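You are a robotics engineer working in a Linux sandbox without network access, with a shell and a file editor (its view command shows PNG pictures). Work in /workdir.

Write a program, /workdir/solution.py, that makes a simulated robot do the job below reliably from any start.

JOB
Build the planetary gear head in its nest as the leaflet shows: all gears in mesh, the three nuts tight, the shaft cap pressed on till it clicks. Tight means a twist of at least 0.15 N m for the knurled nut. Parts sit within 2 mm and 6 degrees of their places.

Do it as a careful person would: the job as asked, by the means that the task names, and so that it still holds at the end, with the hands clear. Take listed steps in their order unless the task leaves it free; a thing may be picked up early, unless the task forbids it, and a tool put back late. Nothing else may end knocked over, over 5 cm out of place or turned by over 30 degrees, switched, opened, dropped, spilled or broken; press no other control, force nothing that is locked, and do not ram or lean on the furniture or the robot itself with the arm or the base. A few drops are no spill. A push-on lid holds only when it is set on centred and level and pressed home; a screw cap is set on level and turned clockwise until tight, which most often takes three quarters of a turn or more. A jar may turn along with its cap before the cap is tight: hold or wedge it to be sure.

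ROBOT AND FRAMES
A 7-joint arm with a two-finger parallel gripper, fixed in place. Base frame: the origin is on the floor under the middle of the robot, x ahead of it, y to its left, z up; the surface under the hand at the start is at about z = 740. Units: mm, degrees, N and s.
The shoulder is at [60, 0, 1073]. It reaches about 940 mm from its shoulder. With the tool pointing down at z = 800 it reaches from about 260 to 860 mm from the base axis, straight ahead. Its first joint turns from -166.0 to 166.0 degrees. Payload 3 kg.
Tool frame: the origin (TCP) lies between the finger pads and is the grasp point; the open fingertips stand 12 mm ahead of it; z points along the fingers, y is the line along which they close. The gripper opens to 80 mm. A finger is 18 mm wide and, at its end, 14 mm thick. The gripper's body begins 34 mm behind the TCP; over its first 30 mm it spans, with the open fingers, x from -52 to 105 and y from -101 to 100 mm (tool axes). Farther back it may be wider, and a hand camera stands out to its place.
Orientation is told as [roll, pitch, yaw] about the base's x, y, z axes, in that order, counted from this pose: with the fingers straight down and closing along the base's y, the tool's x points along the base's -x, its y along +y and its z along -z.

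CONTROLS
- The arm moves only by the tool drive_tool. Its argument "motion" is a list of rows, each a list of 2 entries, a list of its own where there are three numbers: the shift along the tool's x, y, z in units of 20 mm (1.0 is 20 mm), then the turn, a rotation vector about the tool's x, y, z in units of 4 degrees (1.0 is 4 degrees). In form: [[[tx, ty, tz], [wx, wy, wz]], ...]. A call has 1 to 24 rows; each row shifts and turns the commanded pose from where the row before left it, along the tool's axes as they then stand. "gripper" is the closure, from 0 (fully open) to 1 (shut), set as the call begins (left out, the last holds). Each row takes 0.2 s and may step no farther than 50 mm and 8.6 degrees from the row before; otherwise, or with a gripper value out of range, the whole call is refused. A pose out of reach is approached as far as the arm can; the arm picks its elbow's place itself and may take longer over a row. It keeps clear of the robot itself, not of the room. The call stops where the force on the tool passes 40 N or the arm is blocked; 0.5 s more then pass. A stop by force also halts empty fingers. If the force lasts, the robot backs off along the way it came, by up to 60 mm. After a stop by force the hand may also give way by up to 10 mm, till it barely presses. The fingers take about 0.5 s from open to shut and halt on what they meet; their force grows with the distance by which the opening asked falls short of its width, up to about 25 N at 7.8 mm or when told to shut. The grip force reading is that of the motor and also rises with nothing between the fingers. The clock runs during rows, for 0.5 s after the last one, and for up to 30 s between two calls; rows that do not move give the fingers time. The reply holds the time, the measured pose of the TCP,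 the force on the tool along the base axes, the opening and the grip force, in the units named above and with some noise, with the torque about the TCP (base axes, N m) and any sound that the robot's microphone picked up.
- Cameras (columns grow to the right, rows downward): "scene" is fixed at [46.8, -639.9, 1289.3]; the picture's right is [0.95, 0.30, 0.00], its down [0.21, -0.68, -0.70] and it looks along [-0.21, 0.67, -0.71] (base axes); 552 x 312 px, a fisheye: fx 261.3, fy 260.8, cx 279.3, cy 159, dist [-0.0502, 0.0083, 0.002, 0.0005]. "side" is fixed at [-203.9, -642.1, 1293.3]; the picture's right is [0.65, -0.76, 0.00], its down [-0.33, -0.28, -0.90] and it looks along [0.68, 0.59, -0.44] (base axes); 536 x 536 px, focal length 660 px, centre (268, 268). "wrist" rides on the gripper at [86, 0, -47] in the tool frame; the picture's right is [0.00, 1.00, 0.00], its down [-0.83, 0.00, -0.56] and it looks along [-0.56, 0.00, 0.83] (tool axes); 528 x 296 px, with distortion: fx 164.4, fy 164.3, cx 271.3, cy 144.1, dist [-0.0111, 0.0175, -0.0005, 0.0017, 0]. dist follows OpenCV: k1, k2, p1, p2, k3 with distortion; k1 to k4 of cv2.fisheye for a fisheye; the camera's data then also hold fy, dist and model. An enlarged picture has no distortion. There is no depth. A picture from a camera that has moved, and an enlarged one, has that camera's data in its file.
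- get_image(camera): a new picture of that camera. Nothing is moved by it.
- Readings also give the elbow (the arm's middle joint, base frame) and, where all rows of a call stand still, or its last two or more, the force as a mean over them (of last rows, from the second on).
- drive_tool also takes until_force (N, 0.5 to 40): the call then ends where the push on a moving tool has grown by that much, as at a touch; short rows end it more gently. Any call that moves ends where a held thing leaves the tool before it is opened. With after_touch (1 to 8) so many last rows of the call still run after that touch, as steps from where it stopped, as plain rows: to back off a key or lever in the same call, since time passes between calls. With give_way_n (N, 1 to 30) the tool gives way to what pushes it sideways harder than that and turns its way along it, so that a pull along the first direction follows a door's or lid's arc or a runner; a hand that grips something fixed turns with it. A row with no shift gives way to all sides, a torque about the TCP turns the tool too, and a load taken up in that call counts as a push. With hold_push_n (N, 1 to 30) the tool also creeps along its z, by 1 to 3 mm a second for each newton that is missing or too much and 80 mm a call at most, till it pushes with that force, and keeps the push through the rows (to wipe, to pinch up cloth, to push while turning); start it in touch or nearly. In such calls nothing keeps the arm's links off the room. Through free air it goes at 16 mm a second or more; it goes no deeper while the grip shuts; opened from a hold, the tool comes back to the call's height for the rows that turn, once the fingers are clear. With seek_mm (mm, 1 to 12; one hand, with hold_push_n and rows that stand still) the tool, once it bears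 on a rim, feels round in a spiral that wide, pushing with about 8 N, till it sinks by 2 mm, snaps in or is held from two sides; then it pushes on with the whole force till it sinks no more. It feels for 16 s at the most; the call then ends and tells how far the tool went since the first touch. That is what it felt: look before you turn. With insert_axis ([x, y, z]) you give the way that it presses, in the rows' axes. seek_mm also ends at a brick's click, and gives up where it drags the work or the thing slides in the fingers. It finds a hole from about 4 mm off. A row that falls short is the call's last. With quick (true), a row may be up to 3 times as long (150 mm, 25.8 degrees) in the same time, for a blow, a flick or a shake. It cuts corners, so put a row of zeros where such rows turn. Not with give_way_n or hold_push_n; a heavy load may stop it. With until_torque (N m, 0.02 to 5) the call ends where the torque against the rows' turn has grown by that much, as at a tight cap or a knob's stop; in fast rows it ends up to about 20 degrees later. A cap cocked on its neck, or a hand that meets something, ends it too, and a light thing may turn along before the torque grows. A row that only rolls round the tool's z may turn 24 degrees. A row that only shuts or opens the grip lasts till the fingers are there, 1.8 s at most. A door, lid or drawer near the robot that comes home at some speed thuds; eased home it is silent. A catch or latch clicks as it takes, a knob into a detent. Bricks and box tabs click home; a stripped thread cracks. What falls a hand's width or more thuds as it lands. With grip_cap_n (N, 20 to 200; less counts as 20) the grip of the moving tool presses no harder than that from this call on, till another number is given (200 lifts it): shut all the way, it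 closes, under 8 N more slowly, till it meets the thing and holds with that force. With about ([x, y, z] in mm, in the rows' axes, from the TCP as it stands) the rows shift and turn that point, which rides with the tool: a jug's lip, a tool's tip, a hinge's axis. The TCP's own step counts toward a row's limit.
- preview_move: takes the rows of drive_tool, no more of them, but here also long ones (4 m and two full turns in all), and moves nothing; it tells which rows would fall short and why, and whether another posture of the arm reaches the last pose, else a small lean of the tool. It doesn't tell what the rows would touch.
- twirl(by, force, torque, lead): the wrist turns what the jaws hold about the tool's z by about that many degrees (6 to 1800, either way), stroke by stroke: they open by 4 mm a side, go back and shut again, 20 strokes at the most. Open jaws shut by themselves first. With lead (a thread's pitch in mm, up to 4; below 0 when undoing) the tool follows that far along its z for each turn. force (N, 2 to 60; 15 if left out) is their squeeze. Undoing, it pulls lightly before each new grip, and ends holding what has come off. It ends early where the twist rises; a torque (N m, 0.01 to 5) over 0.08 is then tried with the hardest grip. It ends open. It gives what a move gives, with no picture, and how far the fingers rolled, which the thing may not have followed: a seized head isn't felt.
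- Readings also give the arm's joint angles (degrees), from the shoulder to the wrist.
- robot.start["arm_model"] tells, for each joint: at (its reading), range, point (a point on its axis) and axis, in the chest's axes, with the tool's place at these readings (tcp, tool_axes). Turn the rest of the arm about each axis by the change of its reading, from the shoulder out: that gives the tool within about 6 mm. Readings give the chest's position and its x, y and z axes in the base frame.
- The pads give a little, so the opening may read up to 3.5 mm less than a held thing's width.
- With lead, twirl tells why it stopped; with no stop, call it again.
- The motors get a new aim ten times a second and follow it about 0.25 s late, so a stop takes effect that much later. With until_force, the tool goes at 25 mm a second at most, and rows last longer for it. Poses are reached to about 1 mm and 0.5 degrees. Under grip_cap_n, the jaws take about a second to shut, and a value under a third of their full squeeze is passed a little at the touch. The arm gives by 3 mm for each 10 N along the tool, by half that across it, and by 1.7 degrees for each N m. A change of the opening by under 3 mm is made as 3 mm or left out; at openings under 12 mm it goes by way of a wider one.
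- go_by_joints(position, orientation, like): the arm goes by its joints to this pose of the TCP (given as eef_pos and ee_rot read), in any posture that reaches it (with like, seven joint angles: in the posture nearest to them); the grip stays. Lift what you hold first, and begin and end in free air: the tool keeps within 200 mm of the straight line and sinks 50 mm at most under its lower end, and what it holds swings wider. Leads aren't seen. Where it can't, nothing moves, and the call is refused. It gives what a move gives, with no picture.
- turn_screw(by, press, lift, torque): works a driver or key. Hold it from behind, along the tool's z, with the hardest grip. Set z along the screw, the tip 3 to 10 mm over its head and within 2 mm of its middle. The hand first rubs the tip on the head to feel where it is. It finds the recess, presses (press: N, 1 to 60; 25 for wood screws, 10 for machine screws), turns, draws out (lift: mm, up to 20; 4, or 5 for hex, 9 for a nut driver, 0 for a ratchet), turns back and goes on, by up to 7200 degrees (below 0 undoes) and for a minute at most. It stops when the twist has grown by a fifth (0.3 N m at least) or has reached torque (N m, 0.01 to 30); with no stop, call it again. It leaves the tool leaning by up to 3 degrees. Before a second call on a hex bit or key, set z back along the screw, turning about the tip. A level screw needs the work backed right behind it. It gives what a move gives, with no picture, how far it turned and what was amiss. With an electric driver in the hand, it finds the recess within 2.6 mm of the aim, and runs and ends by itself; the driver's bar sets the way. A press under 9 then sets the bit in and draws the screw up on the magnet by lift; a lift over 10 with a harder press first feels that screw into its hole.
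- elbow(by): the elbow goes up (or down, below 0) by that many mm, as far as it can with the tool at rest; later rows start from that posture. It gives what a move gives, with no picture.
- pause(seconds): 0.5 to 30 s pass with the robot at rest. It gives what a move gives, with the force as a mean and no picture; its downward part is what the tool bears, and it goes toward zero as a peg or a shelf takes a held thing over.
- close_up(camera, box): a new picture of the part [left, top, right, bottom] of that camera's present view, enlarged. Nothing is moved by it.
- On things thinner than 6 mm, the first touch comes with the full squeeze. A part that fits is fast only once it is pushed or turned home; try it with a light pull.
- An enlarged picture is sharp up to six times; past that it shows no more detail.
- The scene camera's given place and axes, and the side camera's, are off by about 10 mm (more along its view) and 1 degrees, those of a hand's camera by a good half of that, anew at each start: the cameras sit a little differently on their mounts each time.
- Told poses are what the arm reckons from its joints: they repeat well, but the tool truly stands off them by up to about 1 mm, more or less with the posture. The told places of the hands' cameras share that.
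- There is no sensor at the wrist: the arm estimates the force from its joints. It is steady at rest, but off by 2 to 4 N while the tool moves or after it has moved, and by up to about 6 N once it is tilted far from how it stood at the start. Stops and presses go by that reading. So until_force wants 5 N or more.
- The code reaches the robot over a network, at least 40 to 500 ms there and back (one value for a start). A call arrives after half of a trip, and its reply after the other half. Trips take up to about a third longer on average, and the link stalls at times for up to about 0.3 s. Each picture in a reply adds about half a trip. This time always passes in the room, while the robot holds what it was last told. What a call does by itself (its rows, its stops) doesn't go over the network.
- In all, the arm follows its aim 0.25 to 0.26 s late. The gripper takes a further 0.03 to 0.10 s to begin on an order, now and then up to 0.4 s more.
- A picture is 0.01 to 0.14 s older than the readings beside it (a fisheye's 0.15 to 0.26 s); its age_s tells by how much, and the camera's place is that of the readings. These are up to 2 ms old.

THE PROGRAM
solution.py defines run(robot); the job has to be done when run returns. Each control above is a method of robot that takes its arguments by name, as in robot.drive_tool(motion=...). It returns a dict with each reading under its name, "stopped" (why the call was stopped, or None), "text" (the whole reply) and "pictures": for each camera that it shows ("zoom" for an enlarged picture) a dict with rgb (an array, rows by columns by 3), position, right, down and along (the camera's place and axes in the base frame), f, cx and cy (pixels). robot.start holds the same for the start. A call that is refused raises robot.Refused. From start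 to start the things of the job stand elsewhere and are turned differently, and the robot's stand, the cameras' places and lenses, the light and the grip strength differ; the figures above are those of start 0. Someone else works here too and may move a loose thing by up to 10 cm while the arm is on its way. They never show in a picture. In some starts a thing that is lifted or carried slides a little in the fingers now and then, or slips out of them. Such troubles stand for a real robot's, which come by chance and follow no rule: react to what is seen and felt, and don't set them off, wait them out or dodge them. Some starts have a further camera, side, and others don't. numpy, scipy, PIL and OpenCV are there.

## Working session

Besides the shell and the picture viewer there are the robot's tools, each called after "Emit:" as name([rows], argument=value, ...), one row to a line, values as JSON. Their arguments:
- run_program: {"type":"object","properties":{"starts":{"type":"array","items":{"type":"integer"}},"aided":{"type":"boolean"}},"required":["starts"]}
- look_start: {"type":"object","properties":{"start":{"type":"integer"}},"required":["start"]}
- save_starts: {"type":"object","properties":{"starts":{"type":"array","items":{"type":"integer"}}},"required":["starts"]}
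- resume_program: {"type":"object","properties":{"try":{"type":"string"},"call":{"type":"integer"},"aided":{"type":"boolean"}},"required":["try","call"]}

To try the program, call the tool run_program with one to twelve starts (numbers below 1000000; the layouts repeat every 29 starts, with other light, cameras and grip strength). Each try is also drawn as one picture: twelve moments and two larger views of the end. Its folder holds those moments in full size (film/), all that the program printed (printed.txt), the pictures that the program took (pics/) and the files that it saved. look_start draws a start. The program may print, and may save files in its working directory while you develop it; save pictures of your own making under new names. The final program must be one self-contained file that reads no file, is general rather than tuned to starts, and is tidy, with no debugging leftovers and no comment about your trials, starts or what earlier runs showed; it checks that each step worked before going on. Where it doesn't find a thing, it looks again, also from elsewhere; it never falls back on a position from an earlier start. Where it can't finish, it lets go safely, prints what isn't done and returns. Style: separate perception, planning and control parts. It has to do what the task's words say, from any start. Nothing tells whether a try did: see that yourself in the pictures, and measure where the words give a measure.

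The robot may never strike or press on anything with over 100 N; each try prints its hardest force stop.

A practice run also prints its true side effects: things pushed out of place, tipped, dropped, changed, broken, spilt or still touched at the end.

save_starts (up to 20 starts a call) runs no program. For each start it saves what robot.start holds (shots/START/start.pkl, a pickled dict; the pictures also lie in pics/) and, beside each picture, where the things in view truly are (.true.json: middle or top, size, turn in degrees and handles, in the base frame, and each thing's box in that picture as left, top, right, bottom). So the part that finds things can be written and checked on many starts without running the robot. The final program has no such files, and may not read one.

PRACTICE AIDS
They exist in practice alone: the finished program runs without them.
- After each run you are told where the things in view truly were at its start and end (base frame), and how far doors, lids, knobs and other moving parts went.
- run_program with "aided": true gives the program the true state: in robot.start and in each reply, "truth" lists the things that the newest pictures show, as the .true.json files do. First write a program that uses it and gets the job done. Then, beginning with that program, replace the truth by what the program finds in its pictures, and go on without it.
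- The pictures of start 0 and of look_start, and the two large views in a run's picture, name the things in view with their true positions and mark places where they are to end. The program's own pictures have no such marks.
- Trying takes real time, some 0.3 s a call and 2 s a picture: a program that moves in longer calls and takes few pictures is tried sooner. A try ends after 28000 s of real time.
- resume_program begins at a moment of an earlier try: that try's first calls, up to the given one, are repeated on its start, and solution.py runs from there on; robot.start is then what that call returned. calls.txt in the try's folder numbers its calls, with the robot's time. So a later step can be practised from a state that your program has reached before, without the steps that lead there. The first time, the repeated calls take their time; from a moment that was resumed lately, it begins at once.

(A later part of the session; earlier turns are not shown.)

```bash
cd /workdir; cat src/00_head.py src/10_shapes.py src/15_bench.py
```

```text
"""Builds the planetary gear head in its nest, in the order of the leaflet.

The file has five parts: geometry, the shapes of the parts, perception, planning and control;
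the job at its end ties them together. Units are mm, degrees and N. Poses are 4 x 4 matrices.
"""
from dataclasses import dataclass, field

import cv2
import numpy as np
from scipy import ndimage
from scipy.optimize import least_squares
from scipy.spatial.transform import Rotation


class Trouble(Exception):
    """A step did not work out; the text says what is amiss."""


# ======================================================================================
# Geometry
# ======================================================================================

TOOL_DOWN = np.diag([-1.0, 1.0, -1.0])
UP = np.array([0.0, 0.0, 1.0])


def rotation(vector):
    """The matrix of a rotation vector in degrees."""
    return cv2.Rodrigues(np.radians(np.asarray(vector, float)))[0]


def rotation_vector(matrix):
    return Rotation.from_matrix(matrix).as_rotvec(degrees=True)


def pose(position=(0, 0, 0), axes=np.eye(3)):
    result = np.eye(4)
    result[:3, :3], result[:3, 3] = axes, position
    return result


def upright(position, yaw=0.0):
    return pose(position, rotation([0, 0, yaw]))


def tool_pose(position, heading, lean=0.0):
    """The tool with its camera looking along `heading`, the fingers leaning that way by `lean`."""
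    return pose(position, rotation([0, 0, heading]) @ rotation([0, -lean, 0]) @ TOOL_DOWN)


def inverse(frame):
    return pose(-frame[:3, :3].T @ frame[:3, 3], frame[:3, :3].T)


def transform(frame, points):
    return np.asarray(points, float) @ frame[:3, :3].T + frame[:3, 3]


def shifted(frame, shift):
    return pose(frame[:3, 3] + shift, frame[:3, :3])


def raised(frame, height):
    return shifted(frame, height * UP)


def bearing_of(vector):
    return float(np.degrees(np.arctan2(vector[1], vector[0])))


def direction(angle):
    """The level unit vectors at these angles from the x axis."""
    angle = np.radians(angle)
    return np.stack([np.cos(angle), np.sin(angle), np.zeros_like(angle)], -1)


def yaw_of(frame):
    return bearing_of(frame[:3, 0])


def heading_of(tool):
    return bearing_of(tool[:3, 1]) - 90


def tilt_of(frame):
    """The angle between a frame's z axis and the upward vertical."""
    return float(np.degrees(np.arccos(np.clip(frame[2, 2], -1, 1))))


def wrap(angle, period=360.0):
    return (angle + period / 2) % period - period / 2


def level_distance(a, b):
    return float(np.hypot(a[0] - b[0], a[1] - b[1]))


def unit(vectors):
    return vectors / np.maximum(np.linalg.norm(vectors, axis=-1, keepdims=True), 1e-9)


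# ======================================================================================
# The shapes of the parts (each in its own frame: z along its axis, zero at its foot)
# ======================================================================================

STUD_CIRCLE, STUD_TOP = 44.5, 72.5
PIN_CIRCLE = 20.25
NEST_TOP = 34.0
PLANET_TEETH, SUN_TEETH, RING_TEETH = 15, 12, 42


@dataclass(eq=False)
class Shape:
    name: str
    colour: str
    rims: list                                  # circular edges: x, y, z, radius
    solids: list                                # tubes: x, y, bottom, top, bore radius, radius
    shafts: list = field(default_factory=list)  # cylinders seen in outline: x, y, bottom, top, radius
    period: float = 0.0                         # it looks the same after this turn; 0 if round
    rests: tuple = (0,)                         # the tilts at which it comes to rest on a table

    @property
    def radius(self):
        return max(np.hypot(s[0], s[1]) + s[5] for s in self.solids)

    @property
    def height(self):
        return max(s[3] for s in self.solids)

    def lowest(self, tilt):
        """The height of the lowest point over the shape's origin, at that tilt."""
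        sine, cosine = np.sin(np.radians(tilt)), np.cos(np.radians(tilt))
        return min(z * cosine - (np.hypot(x, y) + radius) * sine
                   for x, y, bottom, top, _, radius in self.solids for z in (bottom, top))


def centred(*rows):
    return [(0.0, 0.0, *row) for row in rows]


def around(circle, *rows, count=3, phase=0.0):
    """The rows repeated at even steps round a circle."""
    places = circle * direction(phase + np.arange(count) * 360 / count)
    return [(x, y, *row) for x, y, _ in places for row in rows]


def nest_shape():
    pins = [dict(phase=side * 13.8) for side in (-1, 1)]
    return Shape(
        "nest", "blue",
        rims=(around(83.44, (6.9, 4.0), count=4, phase=45) + centred((33.0, 56.0), (32.6, 6.3))
              + [rim for pin in pins for rim in around(45.77, (39.4, 3.0), **pin)]),
        solids=(centred((6, NEST_TOP, 6.3, 56), (0, 6, 0, 67))
                + around(72, (0, 6, 0, 23), count=4, phase=45)
                + [solid for pin in pins for solid in around(45.77, (34, 39.4, 0, 3), **pin)]),
        period=360)


def flange_shape(name, colour, studs):
    lug_rims = [(7.7, 7.5)] + ([(STUD_TOP, 1.5)] if studs else [(8.0, 4.3), (7.0, 3.1)])
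    return Shape(
        name, colour,
        rims=(centred((7.7, 38), (0.5, 38), (18, 19.5), (18, 17.2), (17, 16.2), (11, 16.2))
              + around(STUD_CIRCLE, *lug_rims)),
        solids=(centred((0, 8, 7.5, 38), (8, 17.6, 16.2, 20))
                + around(STUD_CIRCLE, (0, 8, 0 if studs else 3.1, 7.5))
                + (around(STUD_CIRCLE, (8, STUD_TOP, 0, 3)) if studs else [])),
        shafts=around(STUD_CIRCLE, (12, 68, 2.9)) if studs else [],
        period=120)


def ring_shape(name, colour, height):
    return Shape(
        name, colour,
        rims=(centred((height - 0.3, 38), (0.5, 38), (height, 33.4))
              + around(STUD_CIRCLE, (height - 0.3, 7.5), (height, 4.3), (height - 1, 3.1))),
        solids=centred((0, height, 33.4, 38), (0, height - 2, 31, 34)) + around(STUD_CIRCLE, (0, height, 3.1, 7.5)),
        period=120)


def carrier_shape(name, colour, plate, foot_radius, shaft, lying):
    return Shape(
        name, colour,
        rims=(centred((plate - 0.3, 27.5), (plate - 4.7, 27.5))
              + around(PIN_CIRCLE, (plate + 11.7, 1.8), (plate + 10.5, 2.95))),
        solids=(centred((plate - 5, plate, 0, 27.5), (0, plate - 5, 0, foot_radius))
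                + around(PIN_CIRCLE, (plate, plate + 10.5, 0, 2.95), (plate, plate + 11.7, 0, 1.8))),
        shafts=around(PIN_CIRCLE, (plate + 1, plate + 10, 2.95)) + (centred((1, plate - 6, 6)) if shaft else []),
        period=120, rests=(0, lying))


def planet_shape(name, colour):
    return Shape(
        name, colour,
        rims=centred((12, 9.35), (12, 3.9), (11.2, 3.05), (0.8, 3.05)),
        solids=centred((0, 11.2, 3.05, 9.35), (11.2, 12, 3.9, 9.35), (2, 10, 9, 11.5)),
        period=360 / PLANET_TEETH, rests=(0, 90))


NEST = nest_shape()
OUTPUT_FLANGE = flange_shape("output flange", "grey", studs=True)
INPUT_FLANGE = flange_shape("input flange", "blue", studs=False)
TALL_RING = ring_shape("tall ring gear", "black", 31.0)
SHORT_RING = ring_shape("short ring gear", "grey", 19.0)
OUTPUT_CARRIER = carrier_shape("output carrier", "grey", 52.3, 6.0, shaft=True, lying=65)
STAGE_CARRIER = carrier_shape("stage carrier", "brass", 17.6, 10.5, shaft=False, lying=36)
STEEL_PLANET = planet_shape("steel planet gear", "grey")
NYLON_PLANET = planet_shape("nylon planet gear", "white")
BEARING = Shape("bearing", "blue and bright",
                rims=centred((9.8, 13.05), (9.8, 8.2), (9.1, 16), (9.1, 6), (0.9, 6), (0.9, 16)),
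                solids=centred((0, 9.1, 6, 16), (9.1, 9.8, 7, 15)),
                rests=(0, 90))
PINION = Shape("input pinion", "black and bright",
               rims=centred((47.2, 4.55), (46, 5.8), (12, 5.8)),
               solids=centred((0, 11, 0, 10.5), (11, 46, 0, 5.8), (46, 47.2, 0, 4.55)),
               shafts=centred((13, 45, 5.8)),
               rests=(0, 97))
NUT = Shape("knurled nut", "brass",
            rims=centred((16, 9.25), (15.8, 3.1), (0.2, 6.5), (0.2, 3.1)),
            solids=centred((0, 6, 3, 6.5), (6, 15, 3, 10), (15, 16, 3.1, 9.25)),
            shafts=centred((7.5, 14.5, 9.9), (0.5, 5.5, 6.5)),
            rests=(0, 60, 90, 180))
CAP = Shape("shaft cap", "yellow",
            rims=centred((13.7, 7.26), (12.45, 8.54), (0, 8.54), (0, 6.3)),
            solids=centred((0, 11, 6, 8.54), (11, 12.45, 0, 8.54), (12.45, 13.7, 0, 7.26)),
            shafts=centred((1, 11.5, 8.54)),
            rests=(0, 90, 180))
HOLDER = Shape("holder", "white",
               rims=centred((52.2, 14.5), (52.2, 7.4), (51.1, 6.3)),
               solids=centred((0, 52.2, 6.3, 14.5), (0, 6, 0, 37)),
               shafts=centred((8, 51, 14.5)))


@dataclass(eq=False)
class Thing:
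    shape: Shape
    frame: np.ndarray

    @property
    def position(self):
        return self.frame[:3, 3]

    @property
    def middle(self):
        return transform(self.frame, self.shape.height / 2 * UP)

    def hull(self, margin=0.0):
        """Points round its foot and its top."""
        ring = (self.shape.radius + margin) * direction(np.arange(0, 360, 30))
        return transform(self.frame, np.concatenate([ring, ring + self.shape.height * UP]))

    def circles(self):
        """For each of its solids, points round the solid's two ends."""
        ring = direction(np.arange(0, 360, 15))
        return [transform(self.frame, [[x, y, z] + radius * ring for z in (bottom, top)])
                for x, y, bottom, top, _, radius in self.shape.solids]


# ======================================================================================
# The bench: what is known to stand where
# ======================================================================================

FAR = 30.0
LEAFLET_LEAN, LEAFLET_HEIGHT, LEAFLET_DEPTH = 25.0, 285.0, 230.0
WALL_BEHIND_NEST, WALL_HEIGHT = 520.0, 520.0


class Block:
    """A convex solid that stands on the table, given by its faces: outward normal and offset."""

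    def __init__(self, frame, faces):
        faces = np.array(faces, float)
        self.normals = faces[:, :3] @ frame[:3, :3].T
        self.offsets = faces[:, 3] + self.normals @ frame[:3, 3]

    def gap(self, points):
        return float((points @ self.normals.T - self.offsets).max(1).min())

    def headroom(self, points, margin):
        outside = points @ self.normals.T - self.offsets - margin
        roofs = self.normals[:, 2] > 0.1
        over = outside[np.all(outside[:, ~roofs] < 0, 1)]
        return float((over[:, roofs] / self.normals[roofs, 2]).max(1).min(initial=FAR))

    def hides(self, points, eye, margin):
        rates = (points - eye) @ self.normals.T
        shares = (self.offsets + margin - self.normals @ eye) / np.where(np.abs(rates) < 1e-6, 1e-6, rates)
        enters, leaves = np.where(rates < 0, shares, 0).max(-1), np.where(rates >= 0, shares, 1).min(-1)
        return enters < np.minimum(leaves, 1)


def leaflet_block(foot, half_width):
    """The leaflet on its stand; `foot` is the middle of its front edge, with x pointing back."""
    lean = np.radians(LEAFLET_LEAN)
    return Block(foot, [(-np.cos(lean), 0, np.sin(lean), 0), (0, 0, 1, LEAFLET_HEIGHT), (1, 0, 0, LEAFLET_DEPTH),
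                        (0, 1, 0, half_width), (0, -1, 0, half_width)])


def wall_block(nest):
    return Block(nest, [(-1, 0, 0, -WALL_BEHIND_NEST), (0, 0, 1, WALL_HEIGHT)])


def columns_of(things):
    """The things as upright tubes that stand on the table: x, y, top, bore radius, radius."""
    columns = []
    for thing in things:
        slope = np.sin(np.radians(tilt_of(thing.frame)))
        for x, y, bottom, top, bore, radius in thing.shape.solids:
            if slope < 0.1:
                ends = transform(thing.frame, [[x, y, bottom], [x, y, top]])
                columns.append((*ends[1, :2], ends[:, 2].max() + slope * radius, bore if bore > 10 else -FAR, radius))
                continue
            rim = max(radius - 6, 0) * direction(np.arange(0, 360, 15 if radius > 6 else 360))
            for z in np.linspace(top, bottom, 2 + int((top - bottom) / 6)):
                columns += [(*point[:2], point[2] + slope * min(radius, 6), -FAR, min(radius, 6))
                            for point in transform(thing.frame, np.concatenate([rim, rim / 2]) + [x, y, z])]
    return np.array(columns).reshape(-1, 5)


class Obstacles:
    """Measures how far points are from things and blocks. Nothing can be passed from below."""

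    def __init__(self, things, blocks=()):
        self.columns, self.blocks = columns_of(things), blocks

    def offsets(self, points):
        """For the points and the columns near each other: the gaps sideways and upwards."""
        points = points[points[:, 2] < self.columns[:, 2].max(initial=0) + FAR]
        low, high = points[:, :2].min(0, initial=1e4) - FAR, points[:, :2].max(0, initial=-1e4) + FAR
        middles, radii = self.columns[:, :2], self.columns[:, 4:]
        x, y, top, bore, radius = self.columns[np.all((middles + radii > low) & (middles - radii < high), 1)].T
        out = np.hypot(points[:, :1] - x, points[:, 1:2] - y)
        return np.maximum(out - radius, bore - out), points[:, 2:] - top

    def gap(self, points):
        aside, above = self.offsets(points)
        gaps = np.where((aside > 0) & (above > 0), np.hypot(aside, above), np.maximum(aside, above))
        return min([float(gaps.min(initial=FAR))] + [block.gap(points) - 8 for block in self.blocks])

    def headroom(self, points, margin):
        """How far the points can sink till they meet something that is within the margin sideways."""
        aside, above = self.offsets(points)
        return min([float(above[aside < margin].min(initial=FAR))]
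                   + [block.headroom(points, margin + 8) for block in self.blocks])


@dataclass
class Bench:
    table: float = 740.0
    nest: np.ndarray = None
    blocks: list = field(default_factory=list)
    fixed: list = field(default_factory=list)    # the nest, the holder and the parts built in
    loose: list = field(default_factory=list)    # the parts seen lying about
    wanted: list = field(default_factory=list)   # the shapes of all parts not yet built in

    @property
    def base(self):
        """The frame of the gear head, at the foot of its output flange."""
        return raised(self.nest, NEST_TOP)

    @property
    def loose_top(self):
        """No loose part reaches above this, wherever it has been moved."""
        return self.table + max([shape.height for shape in self.wanted] + [20.0]) + 6

    def obstacles(self, without=None):
        return Obstacles([thing for thing in self.fixed + self.loose if thing is not without], self.blocks)
```

```bash
cd /workdir; cat src/20_view.py src/25_find.py src/30_camera.py
```

```text
# ======================================================================================
# Perception: pictures, and the fitting of shapes to their edges
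# ======================================================================================

FINGERTIP = 12.0
CAMERA_ON_TOOL = np.array([86.0, 0.0, -47.0])
CAMERA_AXES = np.array([[0, 1, 0], [-0.83, 0, -0.56], [-0.56, 0, 0.83]]).T


def hand_boxes(opening):
    """The hand as boxes in the tool frame: x, y and z ranges."""
    inner = opening / 2
    fingers = [((-9.5, 9.5), (inner, inner + 14), (-10, FINGERTIP)),
               ((-10.5, 10.5), (inner + 7, inner + 20), (-20, -8)),
               ((-11, 11), (inner + 10, inner + 27), (-34, -18))]
    mirrored = [(x, (-y[1], -y[0]), z) for x, y, z in fingers]
    return fingers + mirrored + [((-19, 19), (-102, 102), (-50, -34)),
                                 ((-24, 24), (-104, 104), (-75, -50)),
                                 ((-32, 32), (-104, 104), (-130, -75)),
                                 ((-53, -24), (-22, 22), (-110, -56)),
                                 ((66, 108), (-17, 17), (-80, -34)),
                                 ((24, 90), (-8, 8), (-115, -62))]


class View:
    """A picture of the wrist camera. `mount` corrects the told camera: a shift and a turn."""

    def __init__(self, picture, tool, opening, mount):
        self.rgb = picture["rgb"]
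        self.tool, self.opening = tool, opening
        self.focal = np.array([picture["f"], picture.get("fy", picture["f"])])
        self.centre = np.array([picture["cx"], picture["cy"]]) - 0.5
        self.lens = picture.get("dist")
        left, _, right = np.linalg.svd(np.array([picture[k] for k in ("right", "down", "along")]).T)
        self.told = pose(picture["position"], left @ right)
        self.tone = cv2.GaussianBlur(np.sqrt(self.rgb.astype(np.float32) * 255 + 1000), (0, 0), 0.8)
        self.set_mount(mount)

    def set_mount(self, mount):
        self.camera = self.told @ pose(mount[:3], rotation(mount[3:]))
        self.eye = self.camera[:3, 3]

    def project(self, points):
        local = (points - self.eye) @ self.camera[:3, :3]
        flat = local[..., :2] / np.maximum(local[..., 2:], 1.0)
        return self.centre + self.focal * (flat if self.lens is None else flat * self.stretch(flat))

    def stretch(self, flat):
        square = np.minimum((flat ** 2).sum(-1, keepdims=True), 4.0)
        return 1 + self.lens[0] * square + self.lens[1] * square ** 2

    def ground(self, pixels, height):
        """Where the rays through the pixels meet a level plane."""
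        flat = seen = (pixels - self.centre) / self.focal
        for _ in range(0 if self.lens is None else 5):
            flat = seen / self.stretch(flat)
        rays = np.concatenate([flat, np.ones_like(flat[..., :1])], -1) @ self.camera[:3, :3].T
        return self.eye + rays * (height - self.eye[2]) / np.minimum(rays[..., 2:], -0.05)

    def pixels(self):
        height, width = self.rgb.shape[:2]
        return np.dstack(np.meshgrid(np.arange(width), np.arange(height))).astype(float)

    def scale_at(self, point):
        """Pixels per mm at that point."""
        return self.focal[0] / np.linalg.norm(point - self.eye)

    def contains(self, pixels, margin=1):
        height, width = self.rgb.shape[:2]
        return np.all((pixels >= margin) & (pixels <= np.array([width, height]) - 1 - margin), -1)

    def sample(self, image, pixels):
        grid = pixels.reshape(-1, pixels.shape[-2], 2).astype(np.float32)
        values = cv2.remap(image, grid, None, cv2.INTER_LINEAR, borderMode=cv2.BORDER_REPLICATE)
        return values.reshape(pixels.shape[:-1] + image.shape[2:])

    def behind_fingers(self, points, margin=0.6):
        to_tool = inverse(self.tool)
        eye = transform(to_tool, self.eye)
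        ray = transform(to_tool, points) - eye
        ray = np.where(np.abs(ray) < 1e-6, 1e-6, ray)
        hidden = np.zeros(points.shape[:-1], bool)
        for box in hand_boxes(self.opening)[:7]:
            low, high = np.array(box).T + [[-margin], [margin]]
            first, second = (low - eye) / ray, (high - eye) / ray
            enters, leaves = np.minimum(first, second).max(-1), np.maximum(first, second).min(-1)
            hidden |= (enters < leaves) & (enters < 1) & (leaves > 0)
        return hidden

    def shows(self, points):
        return self.contains(self.project(points)) & ~self.behind_fingers(points)


RAY_STEPS = np.concatenate([np.arange(0.4, 4, 0.4), np.arange(4, 20, 1.2), np.arange(20, 110, 3.0)])


def behind_solids(solids, points, eye, slack=0.35):
    """Which points the solids hide from the eye; all in the solids' frame."""
    rays = points[:, None] + unit(eye - points)[:, None] * RAY_STEPS[:, None]
    hidden = np.zeros(len(points), bool)
    for x, y, bottom, top, bore, radius in solids:
        out = np.hypot(rays[..., 0] - x, rays[..., 1] - y)
        inside = (rays[..., 2] > bottom + slack) & (rays[..., 2] < top - slack) & (out < radius - slack)
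        hidden |= (inside & (out > bore + slack if bore else True)).any(1)
    return hidden


def outline(shape, frame, view, blockers=()):
    """Points on the edges of the shape that the view can see, and the edges' directions there."""
    eye = transform(inverse(frame), view.eye)
    points, tangents = [], []
    for x, y, z, radius in shape.rims:
        count = int(np.clip(8 + 3.2 * radius, 14, 96))
        angles = (np.arange(count) + 0.5) * 360 / count
        points.append([x, y, z] + radius * direction(angles))
        tangents.append(direction(angles + 90))
    for x, y, bottom, top, radius in shape.shafts:
        towards = np.array([eye[0] - x, eye[1] - y])
        if np.linalg.norm(towards) > 2 * radius:
            spread = np.degrees(np.arccos(radius / np.linalg.norm(towards)))
            for side in (-1, 1):
                foot = [x, y, 0] + radius * direction(bearing_of(towards) + side * spread)
                heights = np.linspace(bottom, top, int(np.clip((top - bottom) / 1.2, 2, 16)))
                points.append(foot + heights[:, None] * UP)
                tangents.append(np.tile(UP, (len(heights), 1)))
    points, tangents = np.concatenate(points), np.concatenate(tangents)
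    world = transform(frame, points)
    keep = view.shows(world) & ~behind_solids(shape.solids, points, eye)
    for other in blockers:
        to_other = inverse(other.frame)
        keep &= ~behind_solids(other.shape.solids, transform(to_other, world), transform(to_other, view.eye))
    return points[keep], tangents[keep]


def edge_normals(view, frame, points, tangents):
    """Where the points lie in the picture, and the directions across their edges."""
    pixels = view.project(transform(frame, points))
    along = unit(view.project(transform(frame, points + 0.1 * tangents)) - pixels)
    return pixels, along[..., ::-1] * [1, -1]


def find_edges(view, pixels, normals, reach):
    """The offset along each normal of the best edge within reach, and that edge's strength."""
    steps = np.arange(-reach - 1.5, reach + 1.51, 0.5)
    profile = view.sample(view.tone, pixels[:, None] + steps[:, None] * normals[:, None])
    slope, steps = np.linalg.norm(profile[:, 2:] - profile[:, :-2], axis=-1), steps[1:-1]
    before, middle, after = slope[:, :-2], slope[:, 1:-1], slope[:, 2:]
    peaks = (middle >= before) & (middle > after)
    merit = np.sqrt(middle) * peaks * np.exp(-0.5 * (steps[1:-1] / reach) ** 2)
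    best = (np.arange(len(pixels)), merit.argmax(1))
    curve = np.minimum(before[best] - 2 * middle[best] + after[best], -1e-6)
    offset = steps[1:-1][best[1]] + 0.25 * (before[best] - after[best]) / curve
    found = merit[best] > 0
    return np.where(found, offset, 0), middle[best] * found


def edge_weight(strength):
    return np.clip((strength - 2.0) / 8.0, 0, 1)


def edge_field(view, blur):
    """For each pixel, how clearly an edge passes near it and how that edge runs."""
    slope_x, slope_y = (cv2.Sobel(view.tone, cv2.CV_32F, *order, scale=1 / 8) for order in ((1, 0), (0, 1)))
    xx, yy, xy = (slope_x ** 2).sum(2), (slope_y ** 2).sum(2), (slope_x * slope_y).sum(2)
    field_ = np.dstack([xx - yy, 2 * xy]) / (xx + yy + 30.0)[..., None]
    return cv2.GaussianBlur(field_, (0, 0), blur)


def search(shape, guesses, view, shifts, blur_mm, blockers=()):
    """Tries every guessed pose at every shift. Gives (score, pose) for each guess, best first."""
    edges = edge_field(view, max(0.6, blur_mm * view.scale_at(guesses[0][:3, 3])))
    results = []
    for guess in guesses:
        points, tangents = outline(shape, guess, view, blockers)
        if len(points) < 12:
            continue
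        normals = edge_normals(view, guess, points, tangents)[1]
        wanted = np.stack([normals[:, 0] ** 2 - normals[:, 1] ** 2, 2 * normals.prod(1)], -1)
        pixels = view.project(transform(guess, points) + shifts[:, None])
        scores = ((view.sample(edges, pixels) * wanted).sum(-1) * view.contains(pixels)).mean(1)
        results.append((float(scores.max()), shifted(guess, shifts[scores.argmax()])))
    return sorted(results, key=lambda result: -result[0])


def shift_grid(reach, step, first=(1, 0, 0), second=(0, 1, 0)):
    steps = np.arange(-round(reach / step), round(reach / step) + 1) * step
    a, b = (grid.ravel() for grid in np.meshgrid(steps, steps))
    keep = np.hypot(a, b) <= reach + step / 2
    return a[keep, None] * np.array(first, float) + b[keep, None] * np.array(second, float)


def match_edges(shape, frame, view, reach_mm, blockers=()):
    """Pairs the shape's visible edge points with edges of the picture."""
    points, tangents = outline(shape, frame, view, blockers)
    if not len(points):
        return points, np.zeros((0, 2)), np.zeros((0, 2)), np.zeros(0)
    pixels, normals = edge_normals(view, frame, points, tangents)
    offset, strength = find_edges(view, pixels, normals, max(1.2, reach_mm * view.scale_at(frame[:3, 3])))
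    return points, pixels + offset[:, None] * normals, normals, edge_weight(strength)


def edge_errors(frame, view, match):
    points, targets, normals, _ = match
    return ((view.project(transform(frame, points)) - targets) * normals).sum(1)


def agreement(shape, frame, views, blockers=()):
    """The share of the shape's visible edge points that lie on an edge of the pictures."""
    hits = []
    for view in views:
        match = match_edges(shape, frame, view, 0.3, blockers)
        allowed = max(0.8, 0.22 * view.scale_at(frame[:3, 3]))
        hits.append(match[3] * (np.abs(edge_errors(frame, view, match)) < allowed))
    hits = np.concatenate(hits)
    return float(hits.sum() / max(len(hits), 25))


def refine(shape, frame, views, freedom, axes=np.eye(3), blockers=(), reaches=(1.2, 0.7, 0.4, 0.3, 0.3)):
    """Moves a pose onto the edges in the views. `freedom` tells how far it is expected to be off:
    three shifts and three turns along `axes`, about the middle of the shape's top."""
    freedom = np.maximum(np.asarray(freedom, float), 1e-6)
    pivot = pose(transform(frame, [0, 0, shape.height]), axes)
    rest = inverse(pivot) @ frame

    def moved(change):
        return pivot @ pose(change[:3], rotation(change[3:])) @ rest

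    change = np.zeros(6)
    for reach in reaches:
        matches = [match_edges(shape, moved(change), view, reach, blockers) for view in views]
        weight = np.concatenate([match[3] for match in matches])
        scale = np.concatenate([np.full(len(match[3]), view.scale_at(pivot[:3, 3]))
                                for view, match in zip(views, matches)])
        spread = np.maximum(0.35 * reach, 0.4 / scale)

        def errors(change):
            frame = moved(change)
            return np.concatenate([edge_errors(frame, *pair) for pair in zip(views, matches)]) / scale

        now = errors(change)
        slopes = np.stack([(errors(change + 0.01 * step) - now) / 0.01 for step in np.eye(6)], 1)
        step = np.zeros(6)
        for _ in range(6):
            trust = weight / (1 + ((now + slopes @ step) / spread) ** 2) / 0.5 ** 2
            step = -np.linalg.solve(slopes.T * trust @ slopes + np.diag(freedom ** -2),
                                    slopes.T @ (trust * now) + change / freedom ** 2)
        change = change + step
    return moved(change)


def calibrate(views, nest, mount):
    """Finds the camera's true mount and the nest's place together, from views of the nest.
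    The nest's height is taken as given."""
    def nest_at(values):
        return upright([values[6], values[7], nest[2, 3]], values[8])

    values = np.concatenate([mount, nest[:2, 3], [yaw_of(nest)]])
    spread = 3.0
    for round_ in range(5):
        matches = []
        for view in views:
            view.set_mount(values[:6])
            seen = nest_at(values)
            if round_ < 2:
                seen = search(NEST, [seen], view, shift_grid(14 if round_ == 0 else 4, 1.0), 0.8)[0][1]
                seen = refine(NEST, seen, [view], [3, 3, 6, 1, 1, 2], reaches=(2.5, 2, 1.5, 1, 0.7))
            matches.append(match_edges(NEST, seen, view, 0.8 if round_ < 3 else 0.5))

        def errors(values):
            parts = [values[:3] / 20, values[3:6] / 2]
            for view, match in zip(views, matches):
                view.set_mount(values[:6])
                parts.append(edge_errors(nest_at(values), view, match) * match[3])
            return np.concatenate(parts)

        values = least_squares(errors, values, loss="soft_l1", f_scale=spread, max_nfev=12).x
        spread = max(0.3, spread / 3)
    for view in views:
        view.set_mount(values[:6])
    return values[:6], nest_at(values)



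# ======================================================================================
# Perception: finding the nest, the leaflet and the parts on the green mat
# ======================================================================================

def colours(view):
    """For each pixel, on a log scale: red over green, blue over green, and green."""
    logs = np.log(cv2.GaussianBlur(view.rgb.astype(np.float32), (0, 0), 0.7) + 8)
    return np.dstack([logs[..., 0] - logs[..., 1], logs[..., 2] - logs[..., 1], logs[..., 1]])


def plan_grid(frame, xs, ys):
    """A grid of points in a frame's level plane; rows run along its x."""
    x, y = np.meshgrid(xs, ys, indexing="ij")
    return transform(frame, np.dstack([x, y, np.zeros_like(x)]))


def from_above(view, mask, grid):
    """A mask of the picture, laid onto the grid."""
    return (view.sample(mask.astype(np.float32), view.project(grid)) > 0.5) & view.shows(grid)


def is_blue(tints):
    return (tints[..., 1] - tints[..., 0] > 0.6) & (tints[..., 1] > 0.1)


def spot_nest(view, table):
    """The place where a disc of the nest's size is bluest, if it is mostly blue."""
    steps = np.arange(-700.0, 700.0, 4.0)
    grid = plan_grid(upright([*view.eye[:2], table + NEST_TOP]), steps, steps)
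    disc = cv2.getStructuringElement(cv2.MORPH_ELLIPSE, (29, 29)).astype(np.float32)
    share = cv2.filter2D(from_above(view, is_blue(colours(view)), grid).astype(np.float32), -1, disc / disc.sum())
    if share.max() < 0.62:
        return None
    return grid[np.unravel_index(share.argmax(), share.shape)] - NEST_TOP * UP


def fit_nest(view, spot):
    guesses = [upright(spot, yaw) for yaw in range(0, 360, 5)]
    nest = search(NEST, guesses, view, shift_grid(26, 1.5), 1.3)[0][1]
    nest = refine(NEST, nest, [view], [5, 5, 8, 1, 1, 3], reaches=(3, 2, 1.5, 1, 0.7))
    return upright(nest[:3, 3], yaw_of(nest)) if agreement(NEST, nest, [view]) > 0.25 else None


def mat_colour(view, nest):
    """The mat's colour, taken from a ring round the nest."""
    distance = np.linalg.norm(view.ground(view.pixels(), nest[2, 3]) - nest[:3, 3], axis=-1)
    return np.median(colours(view)[(distance > 100) & (distance < 190)], axis=0)


def off_mat(view, mat):
    """How surely each pixel shows something else than the mat, from 0 to 1."""
    red, blue, _ = np.moveaxis(colours(view) - mat, 2, 0)
    return np.clip(np.maximum(red - 0.13, blue - 0.22) / 0.14, 0, 1).astype(np.float32)


def find_leaflet(view, mat, nest):
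    """The leaflet's stand, from the near edge of the large pale patch behind the nest."""
    step = 2.0
    xs, ys = np.arange(110, 480, step), np.arange(-420, 420, step)
    patch = from_above(view, off_mat(view, mat) > 0.5, plan_grid(nest, xs, ys))
    patch = cv2.morphologyEx(ndimage.binary_fill_holes(patch).astype(np.uint8), cv2.MORPH_OPEN, np.ones((9, 9)))
    seen = patch.any(0)
    starts = patch[1:] > patch[:-1]
    edge = np.array([(xs[row + 1], ys[column]) for row, column in np.argwhere(starts & seen)]).reshape(-1, 2)
    best = np.zeros(len(edge), bool)
    for angle in np.arange(-30, 30.1, 0.5):
        along = edge @ direction(angle)[:2]
        counts, bins = np.histogram(along, np.arange(0, 700, 2.0))
        near = np.abs(along - bins[ndimage.uniform_filter1d(counts, 3).argmax()] - 1) < 3.5
        best = near if near.sum() > best.sum() else best
    if best.sum() * step < 200:
        return None
    slope, offset = np.polyfit(edge[best, 1], edge[best, 0], 1)
    foot = nest @ upright([offset, 0, 0], -np.degrees(np.arctan(slope)))
    ys = np.arange(-450, 450, step)
    strip = from_above(view, off_mat(view, mat) > 0.5, plan_grid(foot, np.arange(6.0, 15.0), ys)).mean(0) > 0.5
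    runs, _ = ndimage.label(strip)
    ends = ys[runs == np.bincount(runs[strip]).argmax()][[0, -1]]
    return foot @ upright([0, ends.mean(), 0]), (ends[1] - ends[0]) / 2


def paint(mask, thing, project):
    """Draws the outline of a thing, filled, into a mask."""
    def fill(points, value):
        cv2.fillConvexPoly(mask, cv2.convexHull(np.round(points * 8).astype(np.int32)), value, shift=3)

    for (*_, bore, radius), ends in zip(thing.shape.solids, thing.circles()):
        pixels = np.clip(project(ends), -2000, 3000)
        fill(pixels.reshape(-1, 2), 1)
        if bore > 20:
            middles = pixels.mean(1, keepdims=True)
            holes = (middles + (pixels - middles) * bore / radius).astype(np.float32)
            area, hole = cv2.intersectConvexConvex(*holes)
            if area > 0:
                fill(hole.reshape(-1, 2), 0)
    return mask


def silhouette(view, things, margin=0.0):
    """Where the things are in the picture, widened by so many mm."""
    covered = np.zeros(view.rgb.shape[:2], bool)
    for thing in things:
        if (thing.middle - view.eye) @ view.camera[:3, 2] > thing.shape.radius:
            mask = paint(np.zeros(covered.shape, np.uint8), thing, view.project)
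            if mask.any():
                width = margin * view.scale_at(thing.middle) + (1.5 if margin else 0)
                covered |= cv2.distanceTransform(1 - mask, cv2.DIST_L2, 3) <= width
    return covered


def unexplained(view, mat, bench, things):
    """For each pixel, from 0 to 1, how surely it shows something that is neither mat nor nest; and
    which pixels tell nothing, since the fingers, the leaflet, the wall or these things are there."""
    ground = view.ground(view.pixels(), bench.table)
    hidden = view.behind_fingers(ground, 2.5) | silhouette(view, [t for t in things if t.shape is not NEST], 3.0)
    for block in bench.blocks:
        hidden |= block.hides(ground, view.eye, 6.0)
    tints = colours(view)
    like_nest = is_blue(tints) | (tints[..., 2] < mat[2] - 0.2) & (tints[..., 0] - tints[..., 1] < 0.4)
    like_nest &= silhouette(view, [Thing(NEST, bench.nest)], 3.0)
    return off_mat(view, mat) * ~like_nest, hidden


def new_patches(view, mat, bench, widest_angle):
    """The patches of a part's size that nothing known explains, as points on the table; the largest first."""
    strange, hidden = unexplained(view, mat, bench, bench.fixed + bench.loose)
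    labels, _ = ndimage.label(ndimage.binary_closing((strange > 0.5) & ~hidden, np.ones((3, 3))), np.ones((3, 3)))
    patches = []
    for index, box in enumerate(ndimage.find_objects(labels)):
        pixels = np.argwhere(labels[box] == index + 1)[:, ::-1] + [box[1].start, box[0].start]
        points = view.ground(pixels.astype(float), bench.table)
        middle = points.mean(0)
        cell = np.cross(*(view.ground(pixels.mean(0) + np.eye(2), bench.table)
                          - view.ground(pixels.mean(0), bench.table)))
        area = len(pixels) * abs(cell[2])
        angle = np.degrees(np.arccos(unit(view.eye - middle)[2]))
        if area > 90 and np.ptp(points, axis=0).max() < 330 and angle < widest_angle and view.contains(pixels).all():
            patches.append((area, points))
    return [points for _, points in sorted(patches, key=lambda patch: -patch[0])]


class Camera:
    """Takes the pictures of the wrist camera."""
    SHARPEST = 6.0

    def __init__(self, robot, arm):
        self.robot, self.arm = robot, arm
        self.mount = np.zeros(6)
        self.model = self.whole()
        self.on_tool = inverse(arm.tool) @ self.model.told

    def view_of(self, picture):
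        return View(picture, self.arm.tool, self.arm.opening, self.mount)

    def whole(self):
        return self.view_of(self.robot.get_image(camera="wrist")["pictures"]["wrist"])

    def part(self, box):
        reply = self.robot.close_up(camera="wrist", box=[float(side) for side in box])
        return self.view_of(reply["pictures"]["zoom"])

    def framing(self, points):
        """An enlarged picture that just holds the points."""
        self.model.told = self.arm.tool @ self.on_tool
        self.model.set_mount(self.mount)
        size = np.array(self.model.rgb.shape[1::-1], float)
        pixels = np.clip(self.model.project(points), 0, size)
        low, high = pixels.min(0), pixels.max(0)
        half = size / 2 * np.clip(((high - low) / size).max(), 1 / self.SHARPEST, 0.9)
        middle = np.clip((low + high) / 2, half, size - half)
        return self.part([*(middle - half), *(middle + half)])
```

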